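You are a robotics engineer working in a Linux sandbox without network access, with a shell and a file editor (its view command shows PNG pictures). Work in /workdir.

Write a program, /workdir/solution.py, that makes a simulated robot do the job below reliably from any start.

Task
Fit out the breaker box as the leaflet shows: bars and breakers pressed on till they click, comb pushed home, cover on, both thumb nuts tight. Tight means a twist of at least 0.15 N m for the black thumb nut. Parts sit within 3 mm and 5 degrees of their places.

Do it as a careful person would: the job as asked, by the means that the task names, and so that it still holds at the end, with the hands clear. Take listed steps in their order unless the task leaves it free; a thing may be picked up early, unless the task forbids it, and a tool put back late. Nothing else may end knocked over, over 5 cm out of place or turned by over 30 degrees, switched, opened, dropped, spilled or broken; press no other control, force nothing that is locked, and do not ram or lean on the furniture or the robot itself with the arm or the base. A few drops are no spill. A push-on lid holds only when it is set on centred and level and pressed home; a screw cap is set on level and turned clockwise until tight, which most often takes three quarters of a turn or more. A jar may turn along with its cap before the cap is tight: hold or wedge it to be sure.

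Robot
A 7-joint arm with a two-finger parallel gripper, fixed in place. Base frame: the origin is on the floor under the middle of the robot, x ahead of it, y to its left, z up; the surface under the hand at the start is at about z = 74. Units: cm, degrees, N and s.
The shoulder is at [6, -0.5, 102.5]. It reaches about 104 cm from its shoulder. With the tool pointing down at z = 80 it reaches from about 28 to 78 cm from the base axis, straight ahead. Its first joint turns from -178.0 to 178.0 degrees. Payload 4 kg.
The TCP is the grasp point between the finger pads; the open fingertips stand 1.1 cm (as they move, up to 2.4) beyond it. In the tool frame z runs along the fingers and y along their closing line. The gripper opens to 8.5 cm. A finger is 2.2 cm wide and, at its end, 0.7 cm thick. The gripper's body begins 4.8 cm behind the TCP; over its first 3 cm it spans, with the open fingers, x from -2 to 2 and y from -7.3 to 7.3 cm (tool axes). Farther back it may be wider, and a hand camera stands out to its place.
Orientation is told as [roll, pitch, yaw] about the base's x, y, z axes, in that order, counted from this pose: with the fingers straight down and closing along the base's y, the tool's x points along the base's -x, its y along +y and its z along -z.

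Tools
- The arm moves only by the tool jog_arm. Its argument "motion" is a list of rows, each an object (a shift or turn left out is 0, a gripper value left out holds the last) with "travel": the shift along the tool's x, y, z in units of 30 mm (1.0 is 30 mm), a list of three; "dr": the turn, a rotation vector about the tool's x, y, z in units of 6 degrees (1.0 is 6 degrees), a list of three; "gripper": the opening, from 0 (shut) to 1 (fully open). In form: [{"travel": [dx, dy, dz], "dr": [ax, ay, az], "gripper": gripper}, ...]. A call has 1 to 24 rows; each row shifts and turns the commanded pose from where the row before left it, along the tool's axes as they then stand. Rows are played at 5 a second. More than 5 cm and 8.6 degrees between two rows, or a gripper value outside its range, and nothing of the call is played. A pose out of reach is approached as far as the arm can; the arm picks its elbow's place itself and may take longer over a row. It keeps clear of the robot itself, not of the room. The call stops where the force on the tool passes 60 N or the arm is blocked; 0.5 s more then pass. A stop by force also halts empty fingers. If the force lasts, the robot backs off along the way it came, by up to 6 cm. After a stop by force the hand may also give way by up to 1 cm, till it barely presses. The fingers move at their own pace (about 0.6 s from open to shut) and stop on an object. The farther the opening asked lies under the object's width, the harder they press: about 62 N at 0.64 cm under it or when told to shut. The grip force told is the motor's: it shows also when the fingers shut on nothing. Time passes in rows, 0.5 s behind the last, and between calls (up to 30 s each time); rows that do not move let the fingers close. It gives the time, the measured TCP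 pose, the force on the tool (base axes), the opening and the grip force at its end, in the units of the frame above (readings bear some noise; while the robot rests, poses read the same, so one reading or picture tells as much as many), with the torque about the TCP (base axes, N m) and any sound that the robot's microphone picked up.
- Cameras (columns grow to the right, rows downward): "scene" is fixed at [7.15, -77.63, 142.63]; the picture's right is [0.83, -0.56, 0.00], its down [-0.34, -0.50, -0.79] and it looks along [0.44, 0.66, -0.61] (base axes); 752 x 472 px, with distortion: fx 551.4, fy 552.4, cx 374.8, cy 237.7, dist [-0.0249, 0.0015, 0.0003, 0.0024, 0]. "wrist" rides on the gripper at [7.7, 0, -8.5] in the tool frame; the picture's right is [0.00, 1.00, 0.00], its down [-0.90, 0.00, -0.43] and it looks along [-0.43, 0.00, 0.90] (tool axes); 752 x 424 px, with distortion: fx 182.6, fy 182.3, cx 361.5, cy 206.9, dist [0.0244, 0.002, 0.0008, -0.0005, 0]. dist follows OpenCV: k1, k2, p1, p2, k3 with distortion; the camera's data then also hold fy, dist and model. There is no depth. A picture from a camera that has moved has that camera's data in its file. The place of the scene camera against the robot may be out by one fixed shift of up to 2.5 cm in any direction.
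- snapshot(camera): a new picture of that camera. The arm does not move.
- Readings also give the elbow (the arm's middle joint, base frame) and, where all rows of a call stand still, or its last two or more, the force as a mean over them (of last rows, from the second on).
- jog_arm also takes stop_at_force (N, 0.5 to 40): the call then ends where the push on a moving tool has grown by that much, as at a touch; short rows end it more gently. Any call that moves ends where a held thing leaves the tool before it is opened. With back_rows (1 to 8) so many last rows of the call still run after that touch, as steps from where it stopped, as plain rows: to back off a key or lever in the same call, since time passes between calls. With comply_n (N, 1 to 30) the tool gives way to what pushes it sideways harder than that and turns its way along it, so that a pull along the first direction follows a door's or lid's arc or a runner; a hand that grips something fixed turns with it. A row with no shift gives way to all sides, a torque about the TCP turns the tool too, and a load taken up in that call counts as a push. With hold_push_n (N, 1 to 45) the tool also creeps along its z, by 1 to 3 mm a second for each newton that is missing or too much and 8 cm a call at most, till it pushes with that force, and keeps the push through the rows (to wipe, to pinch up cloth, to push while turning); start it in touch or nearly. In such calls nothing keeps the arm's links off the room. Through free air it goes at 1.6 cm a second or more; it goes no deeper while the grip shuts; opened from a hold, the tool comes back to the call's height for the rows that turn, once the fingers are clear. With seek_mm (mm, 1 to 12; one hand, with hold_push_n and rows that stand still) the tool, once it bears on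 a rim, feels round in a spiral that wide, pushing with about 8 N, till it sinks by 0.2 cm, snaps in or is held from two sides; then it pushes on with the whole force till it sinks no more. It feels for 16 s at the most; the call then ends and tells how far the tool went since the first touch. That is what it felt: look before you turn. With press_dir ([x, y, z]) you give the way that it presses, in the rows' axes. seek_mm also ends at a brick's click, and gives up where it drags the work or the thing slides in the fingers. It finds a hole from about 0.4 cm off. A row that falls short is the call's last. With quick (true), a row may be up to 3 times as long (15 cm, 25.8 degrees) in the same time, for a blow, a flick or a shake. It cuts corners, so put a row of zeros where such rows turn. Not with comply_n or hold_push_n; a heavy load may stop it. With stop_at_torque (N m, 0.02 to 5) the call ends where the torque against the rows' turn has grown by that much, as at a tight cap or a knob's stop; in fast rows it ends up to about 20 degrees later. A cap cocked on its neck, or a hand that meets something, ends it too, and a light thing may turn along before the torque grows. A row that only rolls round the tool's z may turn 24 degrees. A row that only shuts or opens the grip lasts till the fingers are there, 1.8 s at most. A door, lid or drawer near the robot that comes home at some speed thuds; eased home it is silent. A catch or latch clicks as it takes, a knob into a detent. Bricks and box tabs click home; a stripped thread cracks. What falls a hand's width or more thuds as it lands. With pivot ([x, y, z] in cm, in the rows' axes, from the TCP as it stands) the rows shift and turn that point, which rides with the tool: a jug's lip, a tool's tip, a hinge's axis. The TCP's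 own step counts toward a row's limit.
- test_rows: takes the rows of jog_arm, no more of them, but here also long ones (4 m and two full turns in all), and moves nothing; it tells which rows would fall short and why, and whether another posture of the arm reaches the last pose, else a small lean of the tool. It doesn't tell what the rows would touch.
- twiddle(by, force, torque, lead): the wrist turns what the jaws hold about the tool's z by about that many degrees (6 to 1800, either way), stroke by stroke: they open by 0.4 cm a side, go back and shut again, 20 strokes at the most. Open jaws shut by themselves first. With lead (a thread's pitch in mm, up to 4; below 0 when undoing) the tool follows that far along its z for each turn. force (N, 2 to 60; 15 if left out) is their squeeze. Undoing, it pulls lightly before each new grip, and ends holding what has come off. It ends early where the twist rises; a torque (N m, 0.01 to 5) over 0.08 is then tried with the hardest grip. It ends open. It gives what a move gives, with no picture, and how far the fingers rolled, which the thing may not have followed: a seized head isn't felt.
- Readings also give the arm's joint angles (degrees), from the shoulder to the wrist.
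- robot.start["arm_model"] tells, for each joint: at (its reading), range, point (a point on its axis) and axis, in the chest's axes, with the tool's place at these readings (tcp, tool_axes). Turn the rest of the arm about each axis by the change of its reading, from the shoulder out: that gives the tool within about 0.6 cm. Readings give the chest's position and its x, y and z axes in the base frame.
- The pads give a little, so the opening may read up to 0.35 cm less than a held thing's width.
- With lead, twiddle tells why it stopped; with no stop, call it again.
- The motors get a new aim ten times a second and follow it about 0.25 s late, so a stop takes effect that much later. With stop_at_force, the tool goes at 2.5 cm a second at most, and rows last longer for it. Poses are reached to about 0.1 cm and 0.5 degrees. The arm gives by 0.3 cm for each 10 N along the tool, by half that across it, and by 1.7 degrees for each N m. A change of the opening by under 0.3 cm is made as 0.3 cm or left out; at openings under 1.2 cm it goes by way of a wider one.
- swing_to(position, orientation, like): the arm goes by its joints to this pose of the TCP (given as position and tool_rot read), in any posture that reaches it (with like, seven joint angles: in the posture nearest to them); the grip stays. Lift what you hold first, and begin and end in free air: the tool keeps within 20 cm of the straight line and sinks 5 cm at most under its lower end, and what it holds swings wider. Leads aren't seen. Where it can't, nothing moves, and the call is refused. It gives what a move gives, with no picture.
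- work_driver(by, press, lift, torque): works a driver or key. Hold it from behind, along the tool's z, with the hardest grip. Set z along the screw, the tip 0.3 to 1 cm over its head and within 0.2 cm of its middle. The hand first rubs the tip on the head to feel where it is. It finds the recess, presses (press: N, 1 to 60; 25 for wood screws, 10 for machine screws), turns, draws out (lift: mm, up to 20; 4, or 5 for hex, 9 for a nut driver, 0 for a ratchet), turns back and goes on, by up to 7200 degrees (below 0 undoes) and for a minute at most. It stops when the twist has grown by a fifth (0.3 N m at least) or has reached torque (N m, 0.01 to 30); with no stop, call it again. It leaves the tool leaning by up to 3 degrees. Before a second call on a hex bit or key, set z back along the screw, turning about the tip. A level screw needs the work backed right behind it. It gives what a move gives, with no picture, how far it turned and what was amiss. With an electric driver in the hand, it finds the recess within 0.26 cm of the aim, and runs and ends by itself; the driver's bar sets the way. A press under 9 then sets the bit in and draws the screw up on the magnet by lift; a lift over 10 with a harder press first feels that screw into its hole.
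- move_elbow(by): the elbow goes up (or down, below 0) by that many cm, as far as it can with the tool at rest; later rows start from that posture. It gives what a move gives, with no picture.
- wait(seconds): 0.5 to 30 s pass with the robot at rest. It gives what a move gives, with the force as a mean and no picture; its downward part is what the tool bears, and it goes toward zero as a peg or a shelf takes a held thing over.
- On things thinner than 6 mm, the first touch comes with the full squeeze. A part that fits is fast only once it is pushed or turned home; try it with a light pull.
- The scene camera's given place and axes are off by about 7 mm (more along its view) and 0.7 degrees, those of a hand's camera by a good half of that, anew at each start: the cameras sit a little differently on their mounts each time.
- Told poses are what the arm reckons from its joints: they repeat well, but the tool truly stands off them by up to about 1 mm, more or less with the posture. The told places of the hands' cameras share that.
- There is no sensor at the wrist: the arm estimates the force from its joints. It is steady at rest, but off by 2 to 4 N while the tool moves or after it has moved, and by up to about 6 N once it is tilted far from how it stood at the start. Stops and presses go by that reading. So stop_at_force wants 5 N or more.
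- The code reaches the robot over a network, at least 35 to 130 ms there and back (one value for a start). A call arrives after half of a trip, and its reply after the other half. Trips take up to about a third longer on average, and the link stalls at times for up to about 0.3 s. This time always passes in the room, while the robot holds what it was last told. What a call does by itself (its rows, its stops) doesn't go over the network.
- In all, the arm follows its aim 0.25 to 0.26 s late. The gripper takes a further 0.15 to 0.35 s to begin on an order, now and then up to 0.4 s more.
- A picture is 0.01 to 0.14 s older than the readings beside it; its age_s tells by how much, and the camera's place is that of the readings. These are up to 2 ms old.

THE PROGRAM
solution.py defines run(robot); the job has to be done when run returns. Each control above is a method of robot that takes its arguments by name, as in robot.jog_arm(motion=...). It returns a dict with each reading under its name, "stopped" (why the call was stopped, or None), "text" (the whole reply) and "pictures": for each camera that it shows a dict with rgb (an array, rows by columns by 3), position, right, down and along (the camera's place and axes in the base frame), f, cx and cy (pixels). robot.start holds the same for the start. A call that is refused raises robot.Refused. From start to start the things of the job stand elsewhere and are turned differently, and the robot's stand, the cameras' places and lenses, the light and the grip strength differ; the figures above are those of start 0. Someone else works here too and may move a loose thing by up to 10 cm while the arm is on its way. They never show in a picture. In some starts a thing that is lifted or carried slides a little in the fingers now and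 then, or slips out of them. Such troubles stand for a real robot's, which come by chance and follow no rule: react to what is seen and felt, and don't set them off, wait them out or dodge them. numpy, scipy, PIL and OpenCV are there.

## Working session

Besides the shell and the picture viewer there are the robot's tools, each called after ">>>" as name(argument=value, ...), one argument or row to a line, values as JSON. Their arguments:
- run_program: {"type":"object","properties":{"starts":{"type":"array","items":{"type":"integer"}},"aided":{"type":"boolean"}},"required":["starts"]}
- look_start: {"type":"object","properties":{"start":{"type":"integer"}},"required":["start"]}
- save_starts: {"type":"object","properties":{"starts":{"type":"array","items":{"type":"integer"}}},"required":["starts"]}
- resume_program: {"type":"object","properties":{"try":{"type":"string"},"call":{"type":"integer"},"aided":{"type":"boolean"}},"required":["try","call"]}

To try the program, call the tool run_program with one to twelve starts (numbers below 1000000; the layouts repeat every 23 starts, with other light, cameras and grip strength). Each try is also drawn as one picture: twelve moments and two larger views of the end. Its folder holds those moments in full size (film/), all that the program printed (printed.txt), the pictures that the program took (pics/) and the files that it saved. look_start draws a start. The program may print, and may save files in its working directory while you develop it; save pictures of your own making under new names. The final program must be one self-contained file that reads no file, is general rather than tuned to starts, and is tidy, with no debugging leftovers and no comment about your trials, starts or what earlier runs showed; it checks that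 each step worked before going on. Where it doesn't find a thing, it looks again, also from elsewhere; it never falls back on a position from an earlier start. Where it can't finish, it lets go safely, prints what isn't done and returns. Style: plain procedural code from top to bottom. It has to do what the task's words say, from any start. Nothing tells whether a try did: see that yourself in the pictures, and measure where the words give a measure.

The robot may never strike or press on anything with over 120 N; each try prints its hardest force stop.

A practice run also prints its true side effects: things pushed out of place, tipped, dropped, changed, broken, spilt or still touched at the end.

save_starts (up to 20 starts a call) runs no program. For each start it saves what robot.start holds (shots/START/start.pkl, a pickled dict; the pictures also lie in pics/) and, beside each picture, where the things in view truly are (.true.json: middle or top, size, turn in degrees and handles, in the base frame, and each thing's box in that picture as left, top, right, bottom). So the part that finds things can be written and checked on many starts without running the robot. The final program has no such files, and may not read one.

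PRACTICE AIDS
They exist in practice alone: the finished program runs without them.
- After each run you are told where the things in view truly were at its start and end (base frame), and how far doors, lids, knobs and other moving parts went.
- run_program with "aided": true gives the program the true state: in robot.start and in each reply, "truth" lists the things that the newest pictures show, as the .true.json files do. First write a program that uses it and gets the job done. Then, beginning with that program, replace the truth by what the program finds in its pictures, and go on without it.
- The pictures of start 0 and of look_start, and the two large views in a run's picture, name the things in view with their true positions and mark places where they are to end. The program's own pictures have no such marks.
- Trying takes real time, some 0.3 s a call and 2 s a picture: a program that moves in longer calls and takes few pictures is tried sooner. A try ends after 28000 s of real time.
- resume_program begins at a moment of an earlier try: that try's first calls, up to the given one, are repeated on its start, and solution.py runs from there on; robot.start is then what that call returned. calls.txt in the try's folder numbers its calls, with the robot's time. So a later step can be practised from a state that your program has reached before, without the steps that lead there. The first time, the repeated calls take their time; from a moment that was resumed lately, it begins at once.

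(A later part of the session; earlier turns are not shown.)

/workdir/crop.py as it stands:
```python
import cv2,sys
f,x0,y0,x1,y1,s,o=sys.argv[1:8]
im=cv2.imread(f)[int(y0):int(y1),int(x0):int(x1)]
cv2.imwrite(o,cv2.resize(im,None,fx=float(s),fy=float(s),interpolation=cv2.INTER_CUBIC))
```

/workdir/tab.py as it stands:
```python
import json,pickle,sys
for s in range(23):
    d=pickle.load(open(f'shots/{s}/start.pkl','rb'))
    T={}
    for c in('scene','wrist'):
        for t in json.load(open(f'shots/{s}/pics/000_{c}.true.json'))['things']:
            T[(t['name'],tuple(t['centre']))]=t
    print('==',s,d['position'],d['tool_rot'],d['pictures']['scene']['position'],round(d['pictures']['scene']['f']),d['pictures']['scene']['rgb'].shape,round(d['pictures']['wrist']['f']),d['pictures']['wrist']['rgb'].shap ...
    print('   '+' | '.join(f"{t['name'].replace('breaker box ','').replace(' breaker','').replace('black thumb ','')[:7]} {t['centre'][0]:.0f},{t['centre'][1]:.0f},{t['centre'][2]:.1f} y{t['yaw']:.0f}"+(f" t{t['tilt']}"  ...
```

View /workdir/v/m0.png

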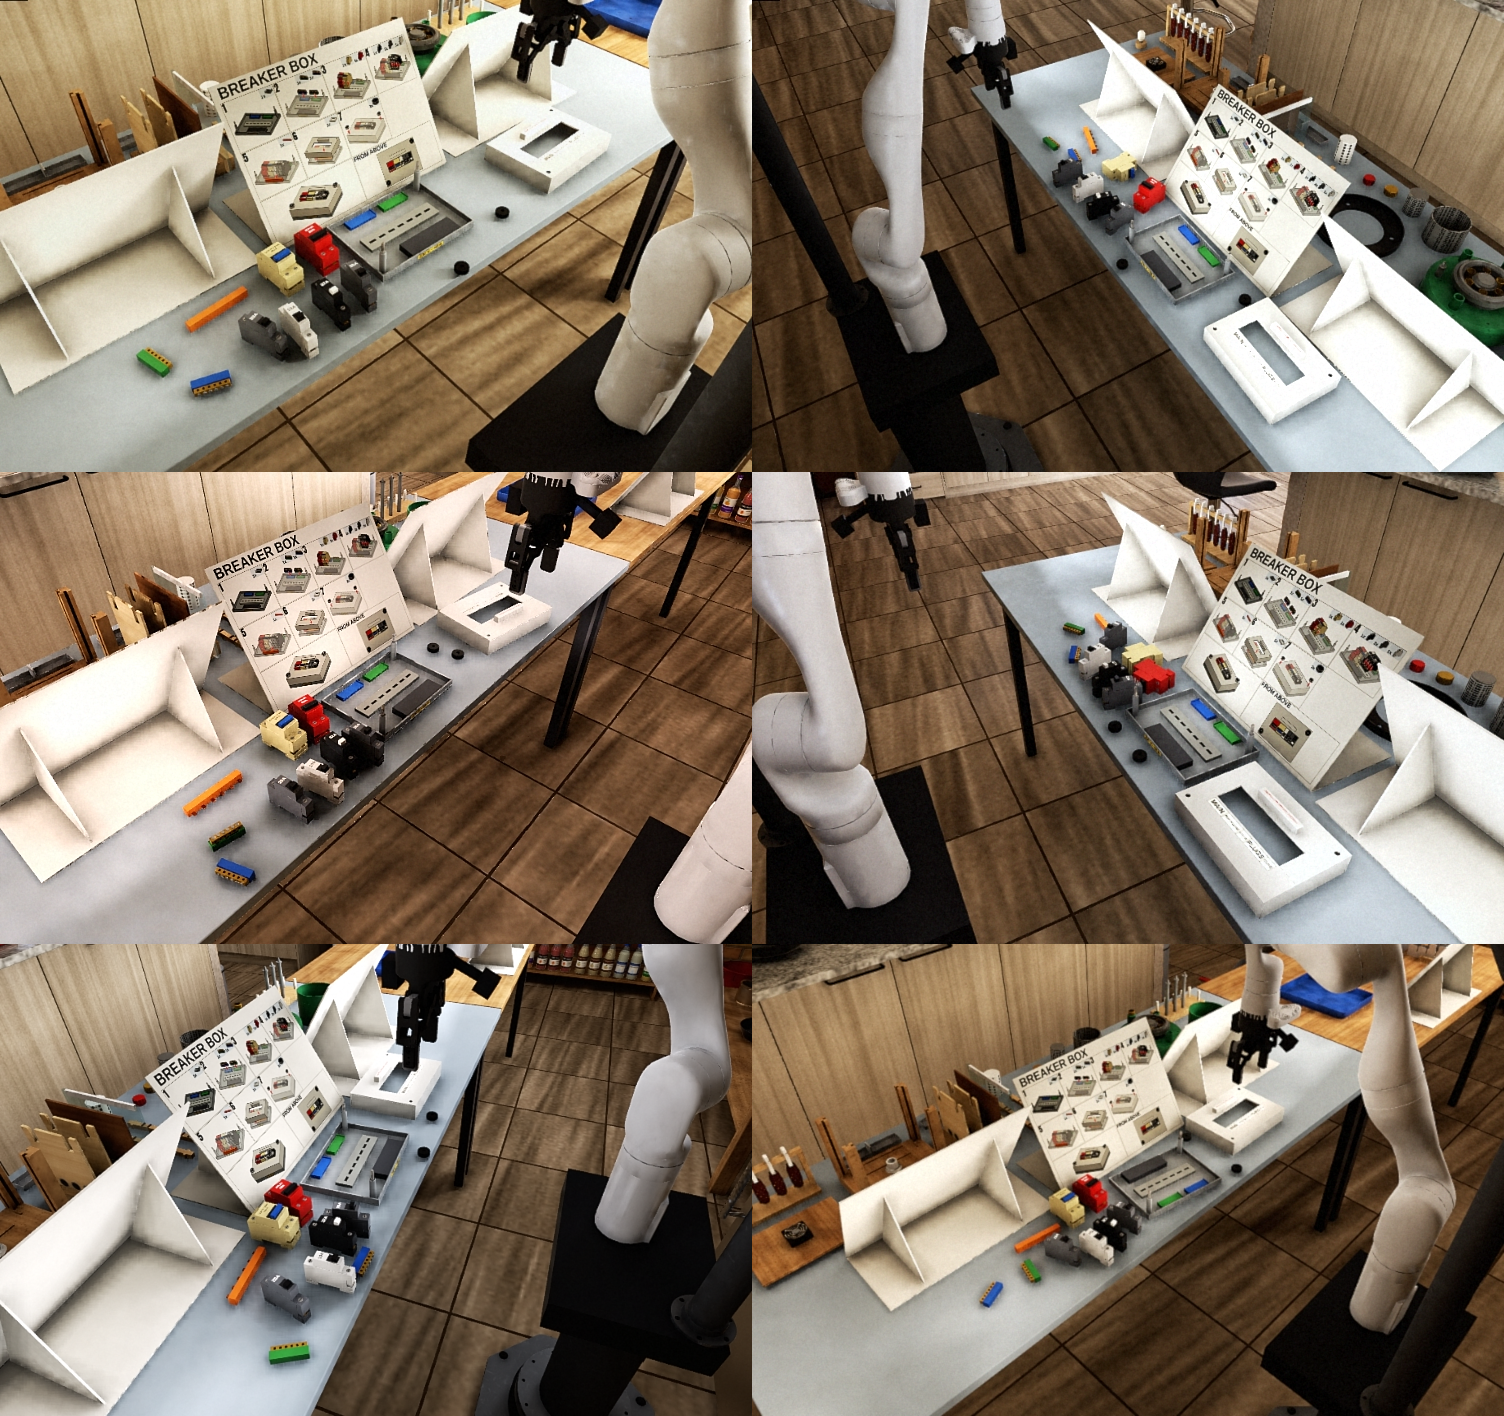

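View /workdir/v/m1.png

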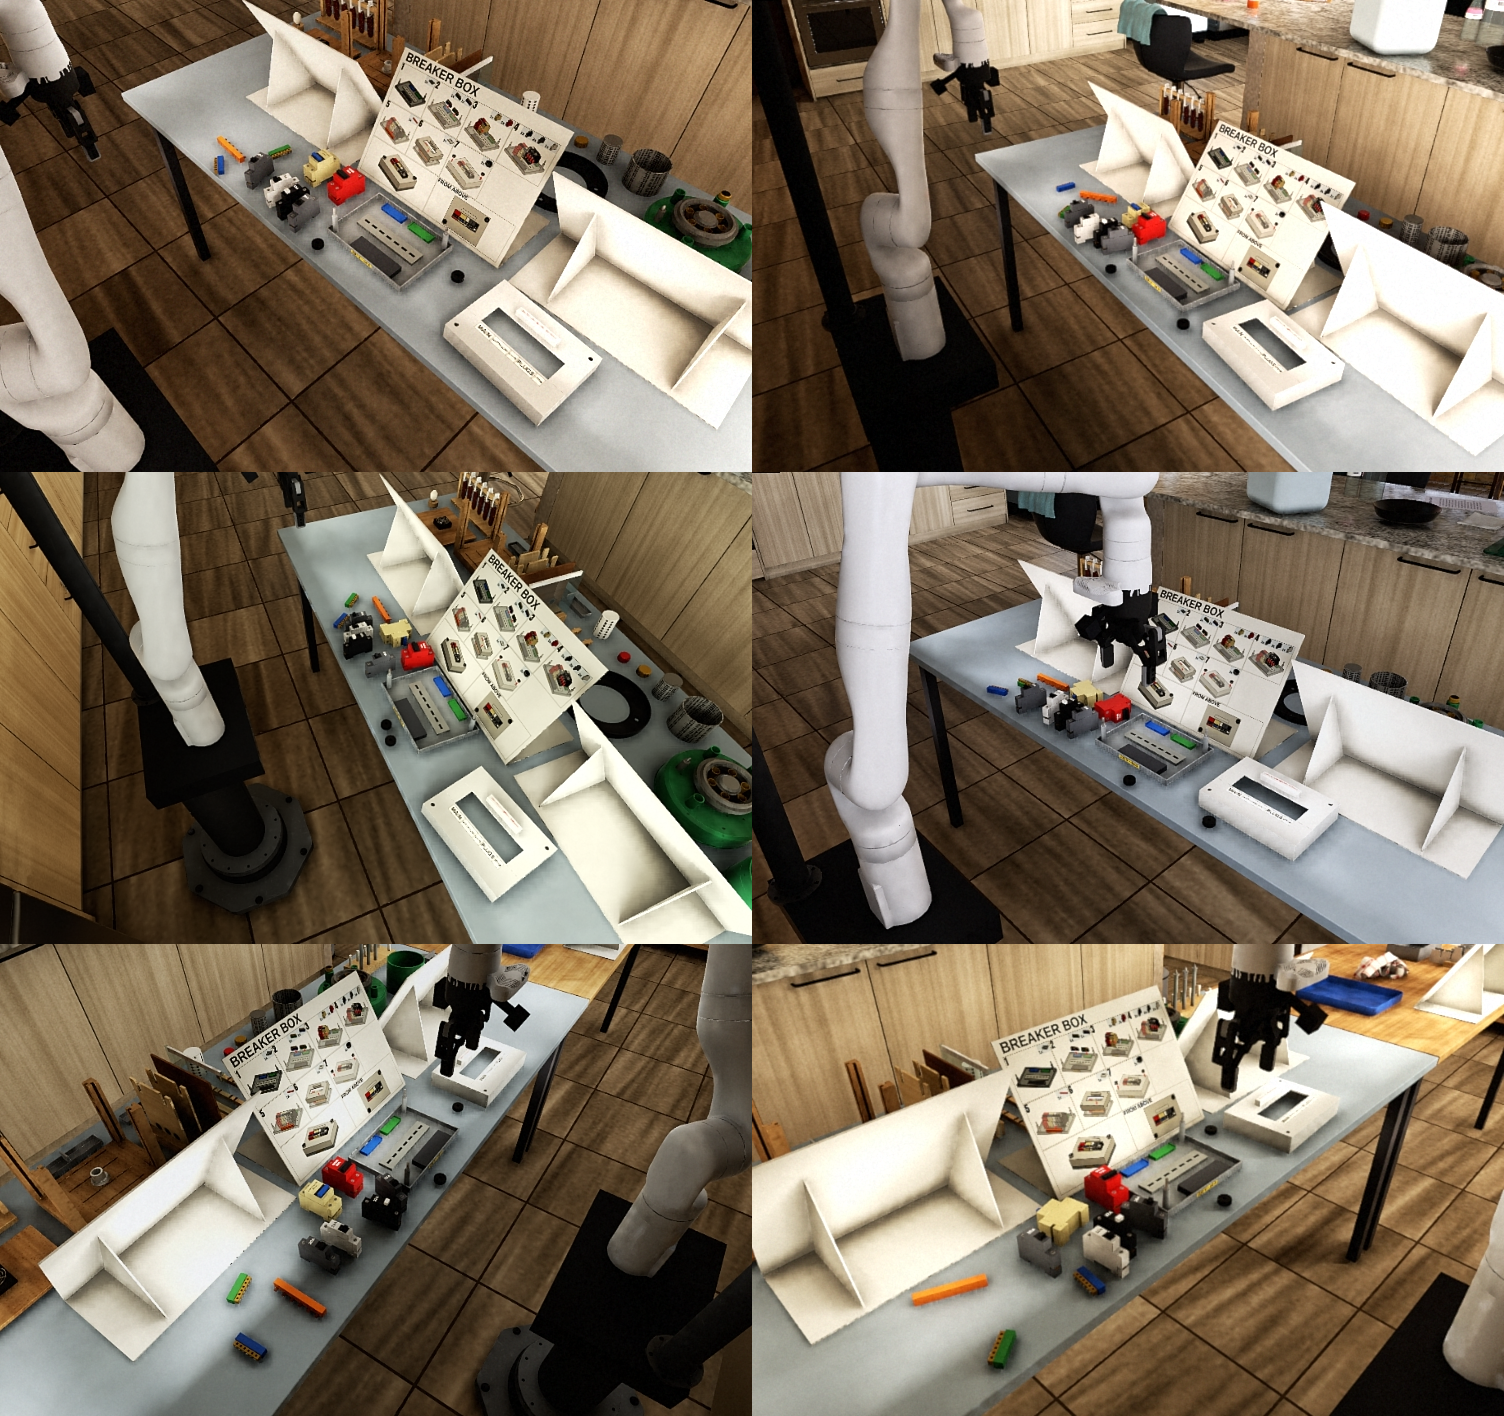

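```bash
cd /workdir
cat > xlib.py <<'E'
import numpy as np, cv2, pickle, time
from scipy.spatial.transform import Rotation as Rot
R0=np.diag([-1.,1.,-1.])
def rpy(r,p,y): return Rot.from_euler('xyz',[r,p,y],degrees=True).as_matrix()@R0
def to_rpy(R): return Rot.from_matrix(R@R0).as_euler('xyz',degrees=True)
class S: pass
def init(robot):
    S.robot=robot; S.r=robot.start; S.shots=[]
def pose(r=None):
    r=r or S.r
    return np.array(r['position'],float),rpy(*r['tool_rot'])
def rows_to(p0,Ra,p1,Rb,step=4.5,turn=8.,grip=None):
    rv=Rot.from_matrix(Ra.T@Rb).as_rotvec()
    n=max(1,int(np.ceil(max(np.linalg.norm(p1-p0)/step,np.degrees(np.linalg.norm(rv))/turn))))
    rows=[];R=Ra
    for i in range(n):
        row={'travel':(R.T@(p1-p0)/n/3).tolist(),'dr':(np.degrees(rv)/n/6).tolist()}
        if grip is not None: row['gripper']=grip
        rows.append(row);R=R@Rot.from_rotvec(rv/n).as_matrix()
    return rows
def show(tag=''):
    r=S.r
    print(tag,'t',r['time_s'],'p',r['position'],'r',r['tool_rot'],'F',r['force'],'g',r['grip_width'],r['grip_force'],'q',r['joint angles'],'stop',r['stopped'],list(r.get('pictures',{}).keys()),{k:v for k,v in r.items() if 'sound' in k})
def go(p,R=None,step=4.5,turn=8.,grip=None,**kw):
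    p0,Ra=pose()
    if R is None: R=Ra
    rows=rows_to(p0,Ra,np.array(p,float),R,step,turn,grip)
    for i in range(0,len(rows),24):
        S.r=S.robot.jog_arm(motion=rows[i:i+24],**kw)
        if S.r['stopped']: break
    show('go')
    return S.r
def swing(p,R,like=None):
    kw={} if like is None else {'like':like}
    S.r=S.robot.swing_to(position=[float(a) for a in p],orientation=[float(a) for a in to_rpy(R)],**kw); show('swing')
def grip(w):
    S.r=S.robot.jog_arm(motion=[{'gripper':min(1,max(0,w/8.5))}]); show('grip')
def snap(cam='wrist',tag=''):
    r=S.robot.snapshot(camera=cam)
    d=dict(r['pictures'][cam]); d['tag']=tag; d['cam']=cam
    for k in('position','tool_rot','grip_width','joint angles'):
        d['r_'+k]=r.get(k,S.r.get(k))
    d['truth']=r.get('truth')
    S.shots.append(d)
    pickle.dump(S.shots,open('shots.pkl','wb'))
    return d
def truth(name,r=None):
    return [t for t in (r or S.robot.start)['truth'] if name in t['name']]
E
cat > body.py <<'E'
def run(robot):
    init(robot)
    print(type(robot.start['truth']), [t['name'] for t in robot.start['truth']])
    t=time.time()
    r=go([50,10,107]); print(r['text']); print(time.time()-t, r.keys())
    t=time.time()
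    r=robot.snapshot(camera='wrist'); print(r['text'],r.keys(),time.time()-t)
    swing([50,-15,108],rpy(0,0,180))
    snap()
    for (x,z) in((69.5,100.5),(63.5,91.5),(58.5,88)):
        for y in(-4,-14,-24,-33):
            go([x,y,z],Rot.from_euler('y',-35,degrees=True).as_matrix()@rpy(0,0,180))
            snap(tag='leaf')
    go([50,-15,108],rpy(0,0,180))
E
cat xlib.py body.py > solution.py
```

```text
(no output)
```

>>> run_program(
  starts=[0],
  aided=true,
)

```text
start 0: the program ran to its end; ended at 31 s after 29 calls; force stops 0; side effects: none; picture: runs/004_start0/film.png
truly, at the start (base frame, cm): breaker box base middle [57.6, -17.8, 77.8], turned -94.0 degrees; orange comb busbar middle [49.7, 29.7, 74.8], turned -12.0 degrees; breaker box cover middle [58.5, -45.0, 76.7], turned -90.0 degrees; red main switch middle [62.0, 2.4, 77.5], turned -86.0 degrees; earth leakage unit middle [61.7, 9.8, 77.5], turned -82.0 degrees; white breaker middle [49.8, 12.1, 77.5], turned -96.0 degrees; grey breaker middle [54.5, -3.2, 77.5], turned -84.0 degrees; grey breaker middle [51.7, 22.1, 77.5], turned -92.0 degrees; black breaker middle [50.9, 5.8, 77.5], turned -90.0 degrees; blue neutral bar middle [62.5, 33.3, 74.7], turned 179.0 degrees; green earth bar middle [60.8, 22.9, 74.7], turned -112.0 degrees; black thumb nut middle [45.4, -26.1, 74.7], turned 73.0 degrees; black thumb nut middle [47.2, -33.2, 74.7], turned 113.0 degrees; leaflet middle [77.6, 31.0, 87.3], turned 90.0 degrees
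truly, at the end (base frame, cm): breaker box base middle [57.6, -17.8, 77.8], turned -94.0 degrees; orange comb busbar middle [49.7, 29.7, 74.8], turned -12.0 degrees; breaker box cover middle [58.5, -45.0, 76.7], turned -90.0 degrees; red main switch middle [62.0, 2.4, 77.5], turned -86.0 degrees; earth leakage unit middle [61.7, 9.8, 77.5], turned -82.0 degrees; white breaker middle [49.8, 12.1, 77.5], turned -96.0 degrees; grey breaker middle [54.5, -3.2, 77.5], turned -84.0 degrees; grey breaker middle [51.7, 22.1, 77.5], turned -92.0 degrees; black breaker middle [50.9, 5.8, 77.5], turned -90.0 degrees; blue neutral bar middle [62.5, 33.3, 74.7], turned 179.0 degrees; green earth bar middle [60.8, 22.9, 74.7], turned -112.0 degrees; black thumb nut middle [45.4, -26.1, 74.7], turned 73.0 degrees; black thumb nut middle [47.2, -33.2, 74.7], turned 113.0 degrees; leaflet middle [77.4, -14.0, 87.3], turned -90.0 degrees
]
chest axes: [[1.0, 0.0, 0.0], [0.0, 1.0, 0.0], [0.0, 0.0, 1.0]]
1.569880485534668 dict_keys(['stopped', 'text', 'time_s', 'position', 'tool_rot', 'force', 'ft_torque', 'grip_width', 'grip_force', 'joint angles', 'elbow', "joints allow a turn about the tool's z of", 'chest position', 'chest axes', 'truth', 'pictures'])
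taken dict_keys(['stopped', 'text', 'taken', 'truth', 'pictures']) 1.1736094951629639
swing t 8.0 p [49.98, -15.02, 107.97] r [-0.2, 0.0, 179.9] F [-0.1, 1.1, -0.5] g 8.5 0.0 q [2.3, 22.6, 33.6, 74.9, -12.5, 86.2, 30.0] stop None [] {}
go t 10.6 p [69.55, -3.99, 100.51] r [0.2, 35.1, -179.8] F [-1.5, 0.5, -0.1] g 8.5 0.1 q [10.1, 26.1, 22.4, 92.9, -28.3, 30.1, 28.0] stop None [] {}
go t 12.6 p [69.43, -13.88, 100.51] r [0.2, 35.1, -179.7] F [0.5, -0.2, 0.6] g 8.5 0.0 q [-4.9, 28.0, 18.6, 89.2, -35.4, 34.7, 43.2] stop None [] {}
go t 13.8 p [69.54, -23.98, 100.48] r [-0.2, 34.7, -179.9] F [-0.3, -0.9, 1.9] g 8.5 0.1 q [-18.6, 33.0, 15.5, 80.1, -38.3, 42.6, 52.6] stop None [] {}
go t 15.2 p [69.4, -33.15, 100.48] r [0.1, 34.8, 179.7] F [-0.7, -0.2, 1.7] g 8.5 0.0 q [-28.5, 39.0, 14.4, 68.9, -39.4, 50.0, 57.1] stop None [] {}
go t 17.3 p [63.56, -4.0, 91.53] r [0.2, 35.2, -179.9] F [-1.0, 0.3, 1.4] g 8.5 0.0 q [0.7, 26.5, 8.8, 111.7, -46.9, 10.0, 50.2] stop None [] {}
go t 18.5 p [63.48, -13.91, 91.47] r [-0.1, 35.1, -179.8] F [-0.3, 1.0, -0.1] g 8.5 0.0 q [-20.1, 28.7, -0.7, 107.3, -46.9, 15.2, 62.5] stop None [] {}
go t 19.8 p [63.47, -24.08, 91.43] r [-0.1, 35.0, 179.9] F [-0.4, 0.5, 1.9] g 8.5 0.1 q [-30.9, 33.1, 0.7, 98.7, -47.3, 24.5, 70.9] stop None [] {}
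go t 20.8 p [63.55, -32.89, 91.51] r [-0.2, 35.0, 179.8] F [0.1, 1.1, 1.1] g 8.5 0.0 q [-38.5, 38.5, 2.0, 87.6, -44.5, 33.7, 73.1] stop None [] {}
go t 23.6 p [58.54, -4.14, 87.95] r [0.0, 35.1, 179.8] F [-0.5, 0.8, 0.8] g 8.5 0.2 q [-24.6, 28.9, -23.6, 121.9, -61.0, -8.2, 70.0] stop None [] {}
go t 25.8 p [58.39, -13.95, 87.99] r [0.4, 34.8, -179.8] F [-0.1, -0.4, 2.2] g 8.5 0.0 q [-37.8, 30.4, -21.8, 117.5, -51.0, 1.6, 72.7] stop None [] {}
go t 27.1 p [58.57, -23.99, 87.97] r [-0.3, 35.1, -180.0] F [-0.5, 1.4, 0.9] g 8.5 0.0 q [-46.0, 34.1, -15.9, 108.4, -49.5, 14.1, 81.0] stop None [] {}
go t 28.3 p [58.52, -33.06, 87.99] r [-0.2, 35.1, -180.0] F [-1.0, 1.1, 1.9] g 8.5 0.1 q [-50.9, 38.7, -10.8, 97.1, -43.8, 24.9, 81.0] stop None [] {}
go t 30.8 p [50.01, -14.84, 107.93] r [0.2, -0.1, 179.8] F [-0.6, -0.4, 0.1] g 8.5 0.1 q [-9.6, 21.1, 14.0, 74.4, -4.8, 85.0, 22.8] stop None [] {}
```

```bash
cd /workdir; ls runs/004_start0 runs/004_start0/pics | head -80 | tr '\n' ' '; head -c 2500 runs/004_start0/printed.txt; python3 - <<'E'
import pickle,cv2,numpy as np
S=pickle.load(open('runs/004_start0/shots.pkl','rb'))
ims=[S[i]['rgb'][:,:,::-1] for i in (0,2,6,10)]
cv2.imwrite('v/a.png',np.vstack([np.hstack(ims[:2]),np.hstack(ims[2:])]))
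E
```

```text
runs/004_start0: calls.txt film film.png pics printed.txt shots.pkl solution.py  runs/004_start0/pics: 000_scene.json 000_scene.png 000_wrist.json 000_wrist.png 002_wrist.json 002_wrist.png 005_wrist.json 005_wrist.png 007_wrist.json 007_wrist.png 009_wrist.json 009_wrist.png 012_wrist.json 012_wrist.png 014_wrist.json 014_wrist.png 016_wrist.json 016_wrist.png 018_wrist.json 018_wrist.png 021_wrist.json 021_wrist.png 023_wrist.json 023_wrist.png 025_wrist.json 025_wrist.png 028_wrist.json 028_wrist.png 030_wrist.json 030_wrist.png 032_wrist.json 032_wrist.png <class 'list'> ['breaker box base', 'orange comb busbar', 'breaker box cover', 'red main switch', 'earth leakage unit', 'white breaker', 'grey breaker', 'grey breaker', 'black breaker', 'blue neutral bar', 'green earth bar', 'black thumb nut', 'black thumb nut', 'leaflet']
go t 1.0 p [50.01, 10.0, 107.0] r [0.2, -0.2, 0.1] F [-0.3, 1.3, 0.8] g 8.5 0.1 q [-13.4, 24.0, -40.7, 77.5, 15.4, 83.7, 153.8] stop None [] {}
time_s: 1.0
position: [50.01, 10.0, 107.0]
tool_rot: [0.2, -0.2, 0.1]
force: [-0.3, 1.3, 0.8]
ft_torque: [-0.28, -0.2, 0.07]
grip_width: 8.5
grip_force: 0.1
joint angles: [-13.4, 24.0, -40.7, 77.5, 15.4, 83.7, 153.8]
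elbow: [22.11, -4.6, 141.08]
joints allow a turn about the tool's z of: [350.0, -60.0]
chest position: [-0.01, -0.01, 102.47]
chest axes: [[1.0, 0.0, 0.0], [0.0, 1.0, 0.0], [0.0, 0.0, 1.0]]
1.569880485534668 dict_keys(['stopped', 'text', 'time_s', 'position', 'tool_rot', 'force', 'ft_torque', 'grip_width', 'grip_force', 'joint angles', 'elbow', "joints allow a turn about the tool's z of", 'chest position', 'chest axes', 'truth', 'pictures'])
taken dict_keys(['stopped', 'text', 'taken', 'truth', 'pictures']) 1.1736094951629639
swing t 8.0 p [49.98, -15.02, 107.97] r [-0.2, 0.0, 179.9] F [-0.1, 1.1, -0.5] g 8.5 0.0 q [2.3, 22.6, 33.6, 74.9, -12.5, 86.2, 30.0] stop None [] {}
go t 10.6 p [69.55, -3.99, 100.51] r [0.2, 35.1, -179.8] F [-1.5, 0.5, -0.1] g 8.5 0.1 q [10.1, 26.1, 22.4, 92.9, -28.3, 30.1, 28.0] stop None [] {}
go t 12.6 p [69.43, -13.88, 100.51] r [0.2, 35.1, -179.7] F [0.5, -0.2, 0.6] g 8.5 0.0 q [-4.9, 28.0, 18.6, 89.2, -35.4, 34.7, 43.2] stop None [] {}
go t 13.8 p [69.54, -23.98, 100.48] r [-0.2, 34.7, -179.9] F [-0.3, -0.9, 1.9] g 8.5 0.1 q [-18.6, 33.0, 15.5, 80.1, -38.3, 42.6, 52.6] stop None [] {}
go t 15.2 p [69.4, -33.15, 100.48] r [0.1, 34.8, 179.7] F [-0.7, -0.2, 1.7] g 8.5 0.0 q [-28.5, 39.0, 14.4, 68.9, -39.4, 50.0, 57.1] stop None [] {}
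go t 17.3 p [63.56, -4.0, 91.53] r [0.2, 35.2, -179.9] F [-1.0, 0.3, 1.4] g 8.5 0.0 q [0.7, 26.5, 8.8, 111.7, -46.9, 10.0, 50.2] stop None [] {}
go t 18.5 p [63.48, -13.91, 91.47] r [-0.1, 35.1, -179.8] F [-0.3, 1.0, -0.1] g 8.5 0.0 q [-20.1, 28.7, -0.7, 107.3, -46.9, 15.2, 62.5] stop None [] {}
go t 19.8 p [63.47, -24.08, 91.43] r [-0.1, 35.0, 179.9] F [-0.4, 0.5, 1.9] g 8.5 0.1 q [-30.9, 33.1, 0.7, 98.7, -47.3, 24.5, 70.9] stop None [] {}
go t 20.8 p [63.55, -32.89, 91.51] r [-0.2, 35.0, 179.8] F [0.1, 1.1, 1.1] g 8.5 0.0 q [-38.5, 38.5, 2.0, 87.6, -44.5, 33.7, 73.1] stop Non
```

View /workdir/v/a.png

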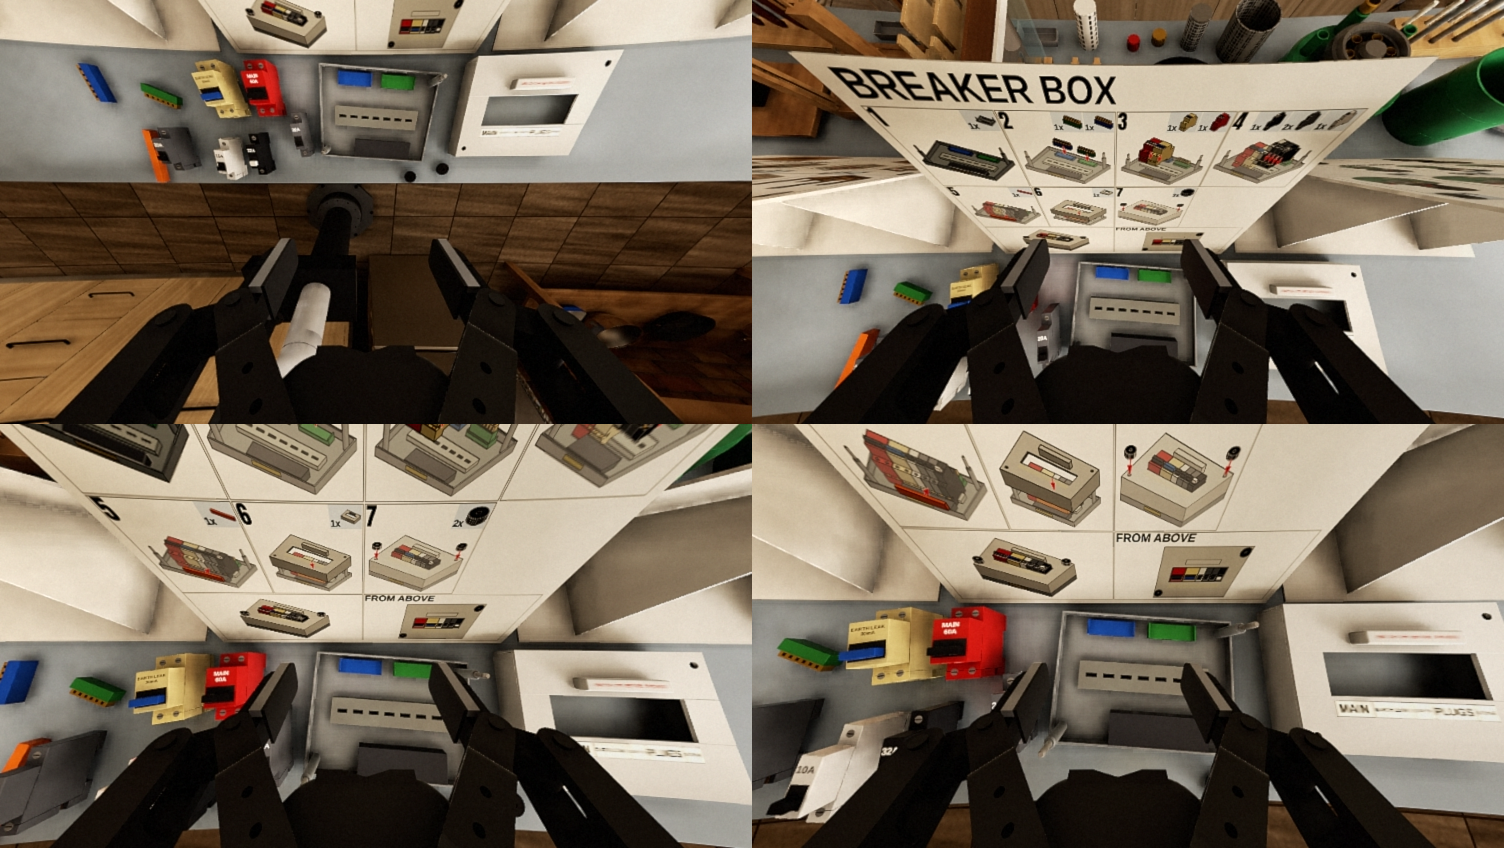

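```bash
cd /workdir; python3 - <<'E'
import pickle,cv2,numpy as np
S=pickle.load(open('runs/004_start0/shots.pkl','rb'))
def up(i,x0,y0,x1,y1,s): return cv2.resize(S[i]['rgb'][y0:y1,x0:x1,::-1],None,fx=s,fy=s,interpolation=cv2.INTER_LANCZOS4)
a=up(11,270,90,420,190,5); b=up(4,280,90,430,190,5); c=up(9,220,0,370,100,5); d=up(3,180,90,330,190,5)
cv2.imwrite('v/a.png',np.vstack([np.hstack([a,b]),np.hstack([c,d])]))
E
```

```text
(no output)
```

View /workdir/v/a.png

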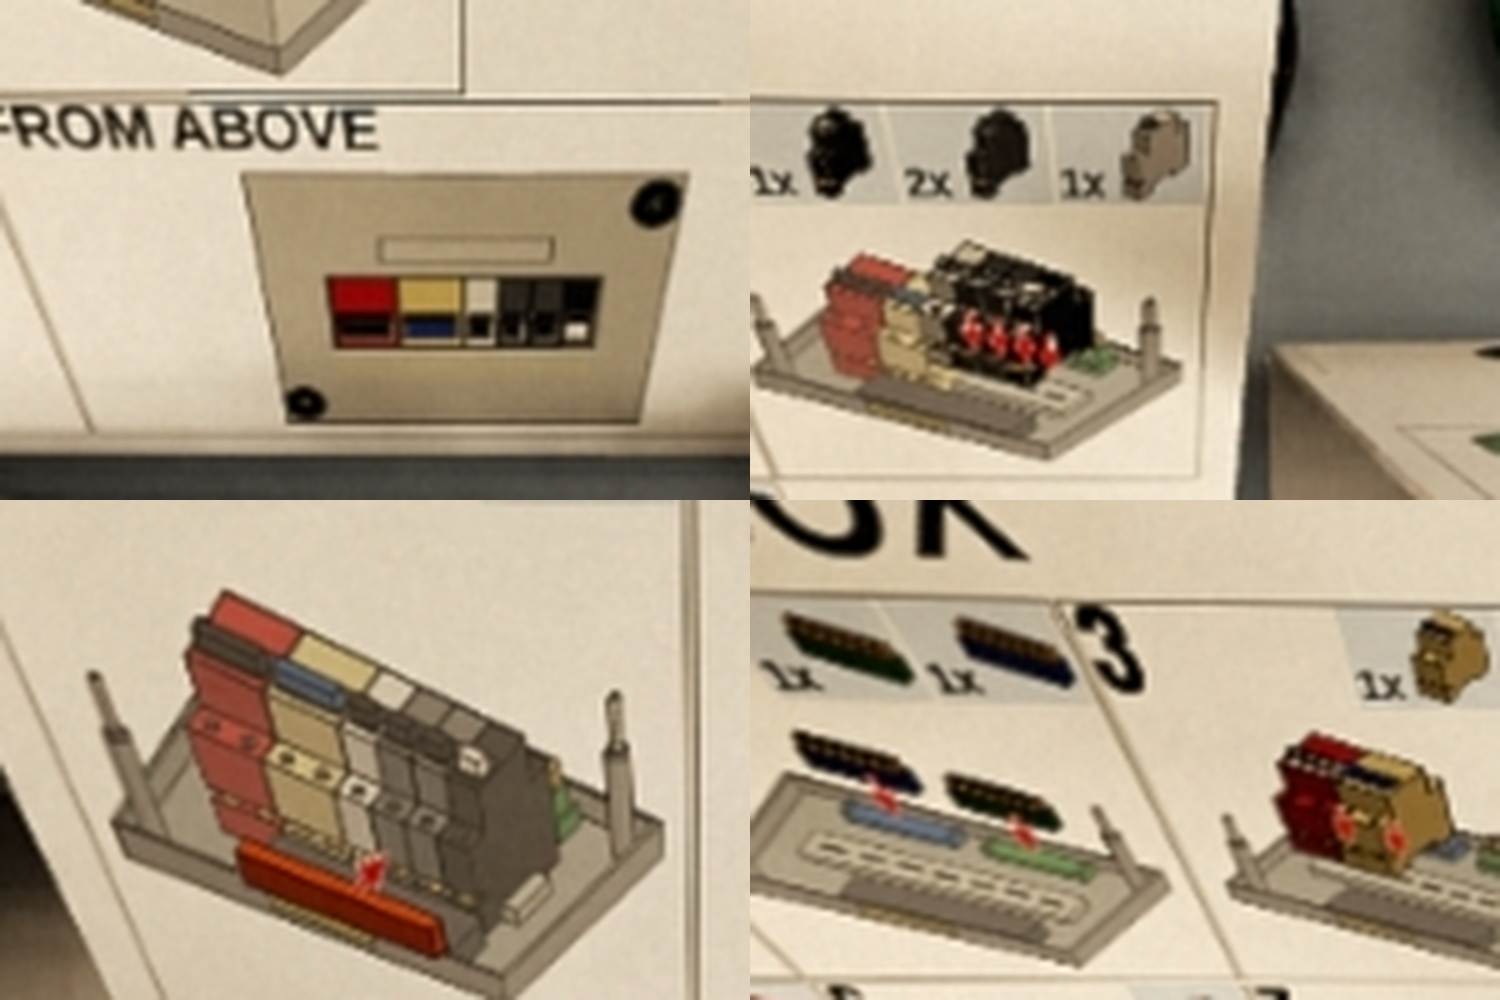

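```bash
cd /workdir
cat > body.py <<'E'
def run(robot):
    init(robot)
    b=truth('base')[0]; bx,by,_=b['centre']
    swing([50,by,108],rpy(0,0,180))
    def view(cam,yaw,tilt=0,tag=''):
        R=rpy(0,0,yaw)@Rot.from_euler('y',tilt,degrees=True).as_matrix()
        p=np.array(cam)-R@np.array([7.7,0,-8.5])
        p0,Ra=pose()
        go([p0[0],p0[1],max(p0[2],92)]); go([p[0],p[1],max(p[2],92)],R); go(p,R); snap(tag=tag)
    for yaw in(180,90,135,180,225,270):
        view([bx,by,97],yaw,0,'base')
    view([bx+3,by,92],180,0,'base')
    view([bx,by+5,92],90+0,0,'base') if 0 else None
    view([bx-2,by-4,93],180,15,'base')
    view([bx-12,by,88],180,55,'base')
    view([bx-12,by+22,88],180,55,'brk')
    view([bx-17,by+30,84],180,65,'brk')
    view([bx-17,by+45,84],180,65,'brk')
    for x,y in((62,2.4),(61.7,9.8),(50,9),(51.7,22),(61,23),(62,33),(50,30)):
        view([x,y,95],180,0,'top')
    for x,y in((62,33),(50,32),(61,24)):
        view([x,y+6,87],270,0,'side')
    view([52,38,84],270,40,'side')
    view([56,-45,98],180,0,'cover')
    view([56,-45,98],90,0,'cover')
    view([46,-30,88],180,0,'nut')
    go([50,by,108],rpy(0,0,180))
E
cat xlib.py body.py > solution.py; python3 - <<'E'
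from xlib import *
for yaw,t in((180,55),(270,0),(270,40),(90,0)):
    R=rpy(0,0,yaw)@Rot.from_euler('y',t,degrees=True).as_matrix(); print(yaw,t,R[:,2].round(2),(R@np.array([7.7,0,-8.5])).round(1))
E
```

```text
180 55 [ 0.82 -0.   -0.57] [-2.5  0.  11.2]
270 0 [ 0.  0. -1.] [0.  7.7 8.5]
270 40 [ 0.    0.64 -0.77] [ 0.   0.4 11.5]
90 0 [ 0.  0. -1.] [-0.  -7.7  8.5]
```

```bash
cd /workdir; cat > body.py <<'E'
def run(robot):
    init(robot)
    b=truth('base')[0]; bx,by,_=b['centre']
    swing([50,by,108],rpy(0,0,180))
    def view(cam,yaw,tilt=0,tag=''):
        R=rpy(0,0,yaw)@Rot.from_euler('y',tilt,degrees=True).as_matrix()
        p=np.array(cam)-R@np.array([7.7,0,-8.5])
        p0,Ra=pose()
        go([p0[0],p0[1],max(p0[2],92)]); go([p[0],p[1],max(p[2],92)],R); go(p,R); snap(tag=tag)
    for yaw in(180,135,90,135,180,225,270):
        view([bx,by,98],yaw,0,'base')
    view([bx+2,by,93],180,0,'base')
    view([bx-6,by,95],180,20,'base')
    for x,y in((62,2.4),(61.7,9.8),(50,9),(51.7,22),(61,23),(62,33),(50,30)):
        view([x,y,93],180,0,'top')
    view([62,38,86],270,0,'side')
    view([50,41,86],270,0,'side')
    view([52,38,85],270,-35,'side')
    view([62,20,87],270,-35,'side')
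    view([52,-11,88],90,-35,'side')
    view([58,-33,88],90,-35,'side')
    view([56,-45,98],180,0,'cover')
    view([56,-45,98],90,0,'cover')
    view([46,-30,87],180,0,'nut')
    go([50,by,108],rpy(0,0,180))
    swing([52,5,100],rpy(0,0,0))
    for y in (32,20,8,-4,-18):
        view([40,y,86],0,-25,'front')
    go([50,by,108],rpy(0,0,0))
E
sed -i "s/    show('go')/    if S.r['stopped']: show('go')/" xlib.py; cat xlib.py body.py > solution.py;  python3 - <<'E'
from xlib import *
for yaw,t in((270,-35),(0,-25),(90,-35)):
    R=rpy(0,0,yaw)@Rot.from_euler('y',t,degrees=True).as_matrix(); print(yaw,t,R[:,2].round(2),(R@np.array([7.7,0,-8.5])).round(1))
E
```

```text
270 -35 [-0.   -0.57 -0.82] [ 0.  11.2  2.5]
0 -25 [ 0.42  0.   -0.91] [-10.6   0.    4.4]
90 -35 [ 0.    0.57 -0.82] [ -0.  -11.2   2.5]
```

>>> run_program(
  starts=[0],
  aided=true,
)

```text
start 0: the program ran to its end; ended at 150 s after 124 calls; force stops 0; side effects: none; picture: runs/005_start0/film.png
truly, at the start (base frame, cm): breaker box base middle [57.6, -17.8, 77.8], turned -94.0 degrees; orange comb busbar middle [49.7, 29.7, 74.8], turned -12.0 degrees; breaker box cover middle [58.5, -45.0, 76.7], turned -90.0 degrees; red main switch middle [62.0, 2.4, 77.5], turned -86.0 degrees; earth leakage unit middle [61.7, 9.8, 77.5], turned -82.0 degrees; white breaker middle [49.8, 12.1, 77.5], turned -96.0 degrees; grey breaker middle [54.5, -3.2, 77.5], turned -84.0 degrees; grey breaker middle [51.7, 22.1, 77.5], turned -92.0 degrees; black breaker middle [50.9, 5.8, 77.5], turned -90.0 degrees; blue neutral bar middle [62.5, 33.3, 74.7], turned 179.0 degrees; green earth bar middle [60.8, 22.9, 74.7], turned -112.0 degrees; black thumb nut middle [45.4, -26.1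, 74.7], turned 73.0 degrees; black thumb nut middle [47.2, -33.2, 74.7], turned 113.0 degrees; leaflet middle [77.6, 31.0, 87.3], turned 90.0 degrees
truly, at the end (base frame, cm): breaker box base middle [57.6, -17.8, 77.8], turned -94.0 degrees; orange comb busbar middle [49.7, 29.7, 74.8], turned -12.0 degrees; breaker box cover middle [58.5, -45.0, 76.7], turned -90.0 degrees; red main switch middle [62.0, 2.4, 77.5], turned -86.0 degrees; earth leakage unit middle [61.7, 9.8, 77.5], turned -82.0 degrees; white breaker middle [49.8, 12.1, 77.5], turned -96.0 degrees; grey breaker middle [54.5, -3.2, 77.5], turned -84.0 degrees; grey breaker middle [51.7, 22.1, 77.5], turned -92.0 degrees; black breaker middle [50.9, 5.8, 77.5], turned -90.0 degrees; blue neutral bar middle [62.5, 33.3, 74.7], turned 179.0 degrees; green earth bar middle [60.8, 22.9, 74.7], turned -112.0 degrees; black thumb nut middle [45.4, -26.1, 74.7], turned 73.0 degrees; black thumb nut middle [47.2, -33.2, 74.7], turned 113.0 degrees; leaflet middle [77.4, -14.0, 87.3], turned -90.0 degrees
swing t 6.5 p [50.03, -17.78, 107.94] r [0.1, 0.0, -179.9] F [-0.7, 1.1, -0.2] g 8.5 0.1 q [-2.6, 23.8, 31.4, 72.8, -12.1, 86.6, 32.6] stop None [] {}
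swing t 125.6 p [51.99, 4.96, 99.95] r [0.2, 0.1, -0.1] F [-0.8, -0.3, 0.2] g 8.5 0.0 q [-34.1, 45.6, -79.4, 84.3, 44.5, 86.5, 135.5] stop None [] {}
```

```bash
cd /workdir; cat > mont.py <<'E'
import pickle,cv2,numpy as np,sys
# mont.py run cols scale idx[:x0,y0,x1,y1] ...
S=pickle.load(open(f'runs/{sys.argv[1]}/shots.pkl','rb'))
cols=int(sys.argv[2]);s=float(sys.argv[3]);ims=[];box=(0,0,752,424)
for a in sys.argv[4:]:
    if ':' in a: a,b=a.split(':'); box=[int(v) for v in b.split(',')]
    im=S[int(a)]['rgb'][box[1]:box[3],box[0]:box[2],::-1]
    im=cv2.LUT(np.ascontiguousarray(im),(255*(np.arange(256)/255)**0.7).astype(np.uint8))
    im=cv2.resize(im,None,fx=s,fy=s,interpolation=cv2.INTER_CUBIC); cv2.putText(im,a,(3,16),0,.6,(255,0,255),2); ims.append(im)
h=max(i.shape[0] for i in ims);w=max(i.shape[1] for i in ims)
ims=[np.pad(i,((0,h-i.shape[0]),(0,w-i.shape[1]),(0,0))) for i in ims]
while len(ims)%cols: ims.append(ims[0]*0)
cv2.imwrite('v/a.png',np.vstack([np.hstack(ims[i:i+cols]) for i in range(0,len(ims),cols)]))
E
python3 mont.py 005_start0 2 2 7:180,0,560,260 8 20 21 28 29
```

```text
(no output)
```

View /workdir/v/a.png

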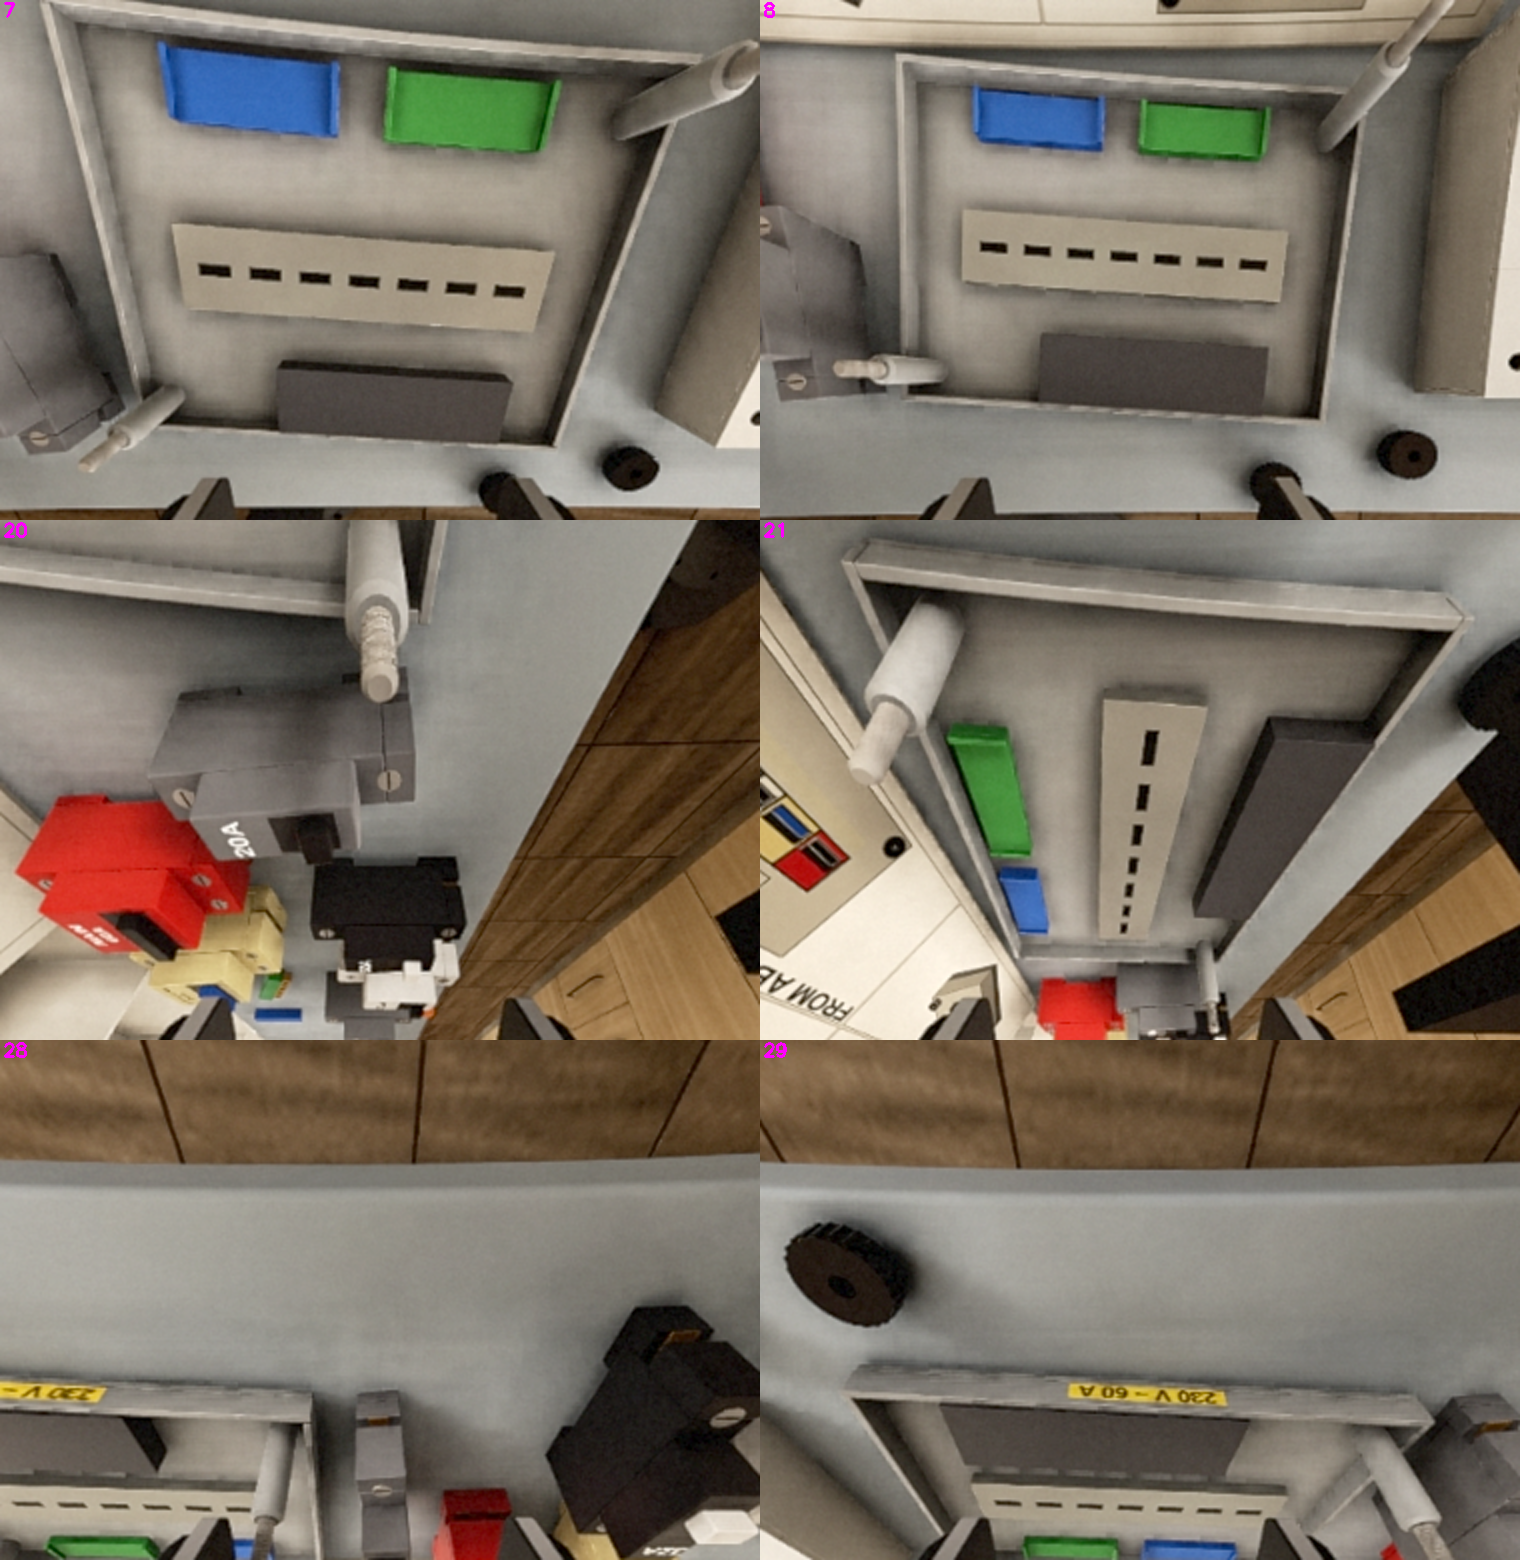

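```bash
cd /workdir; python3 mont.py 005_start0 2 2 16:180,0,560,240 17 18 19 25 26
```

```text
(no output)
```

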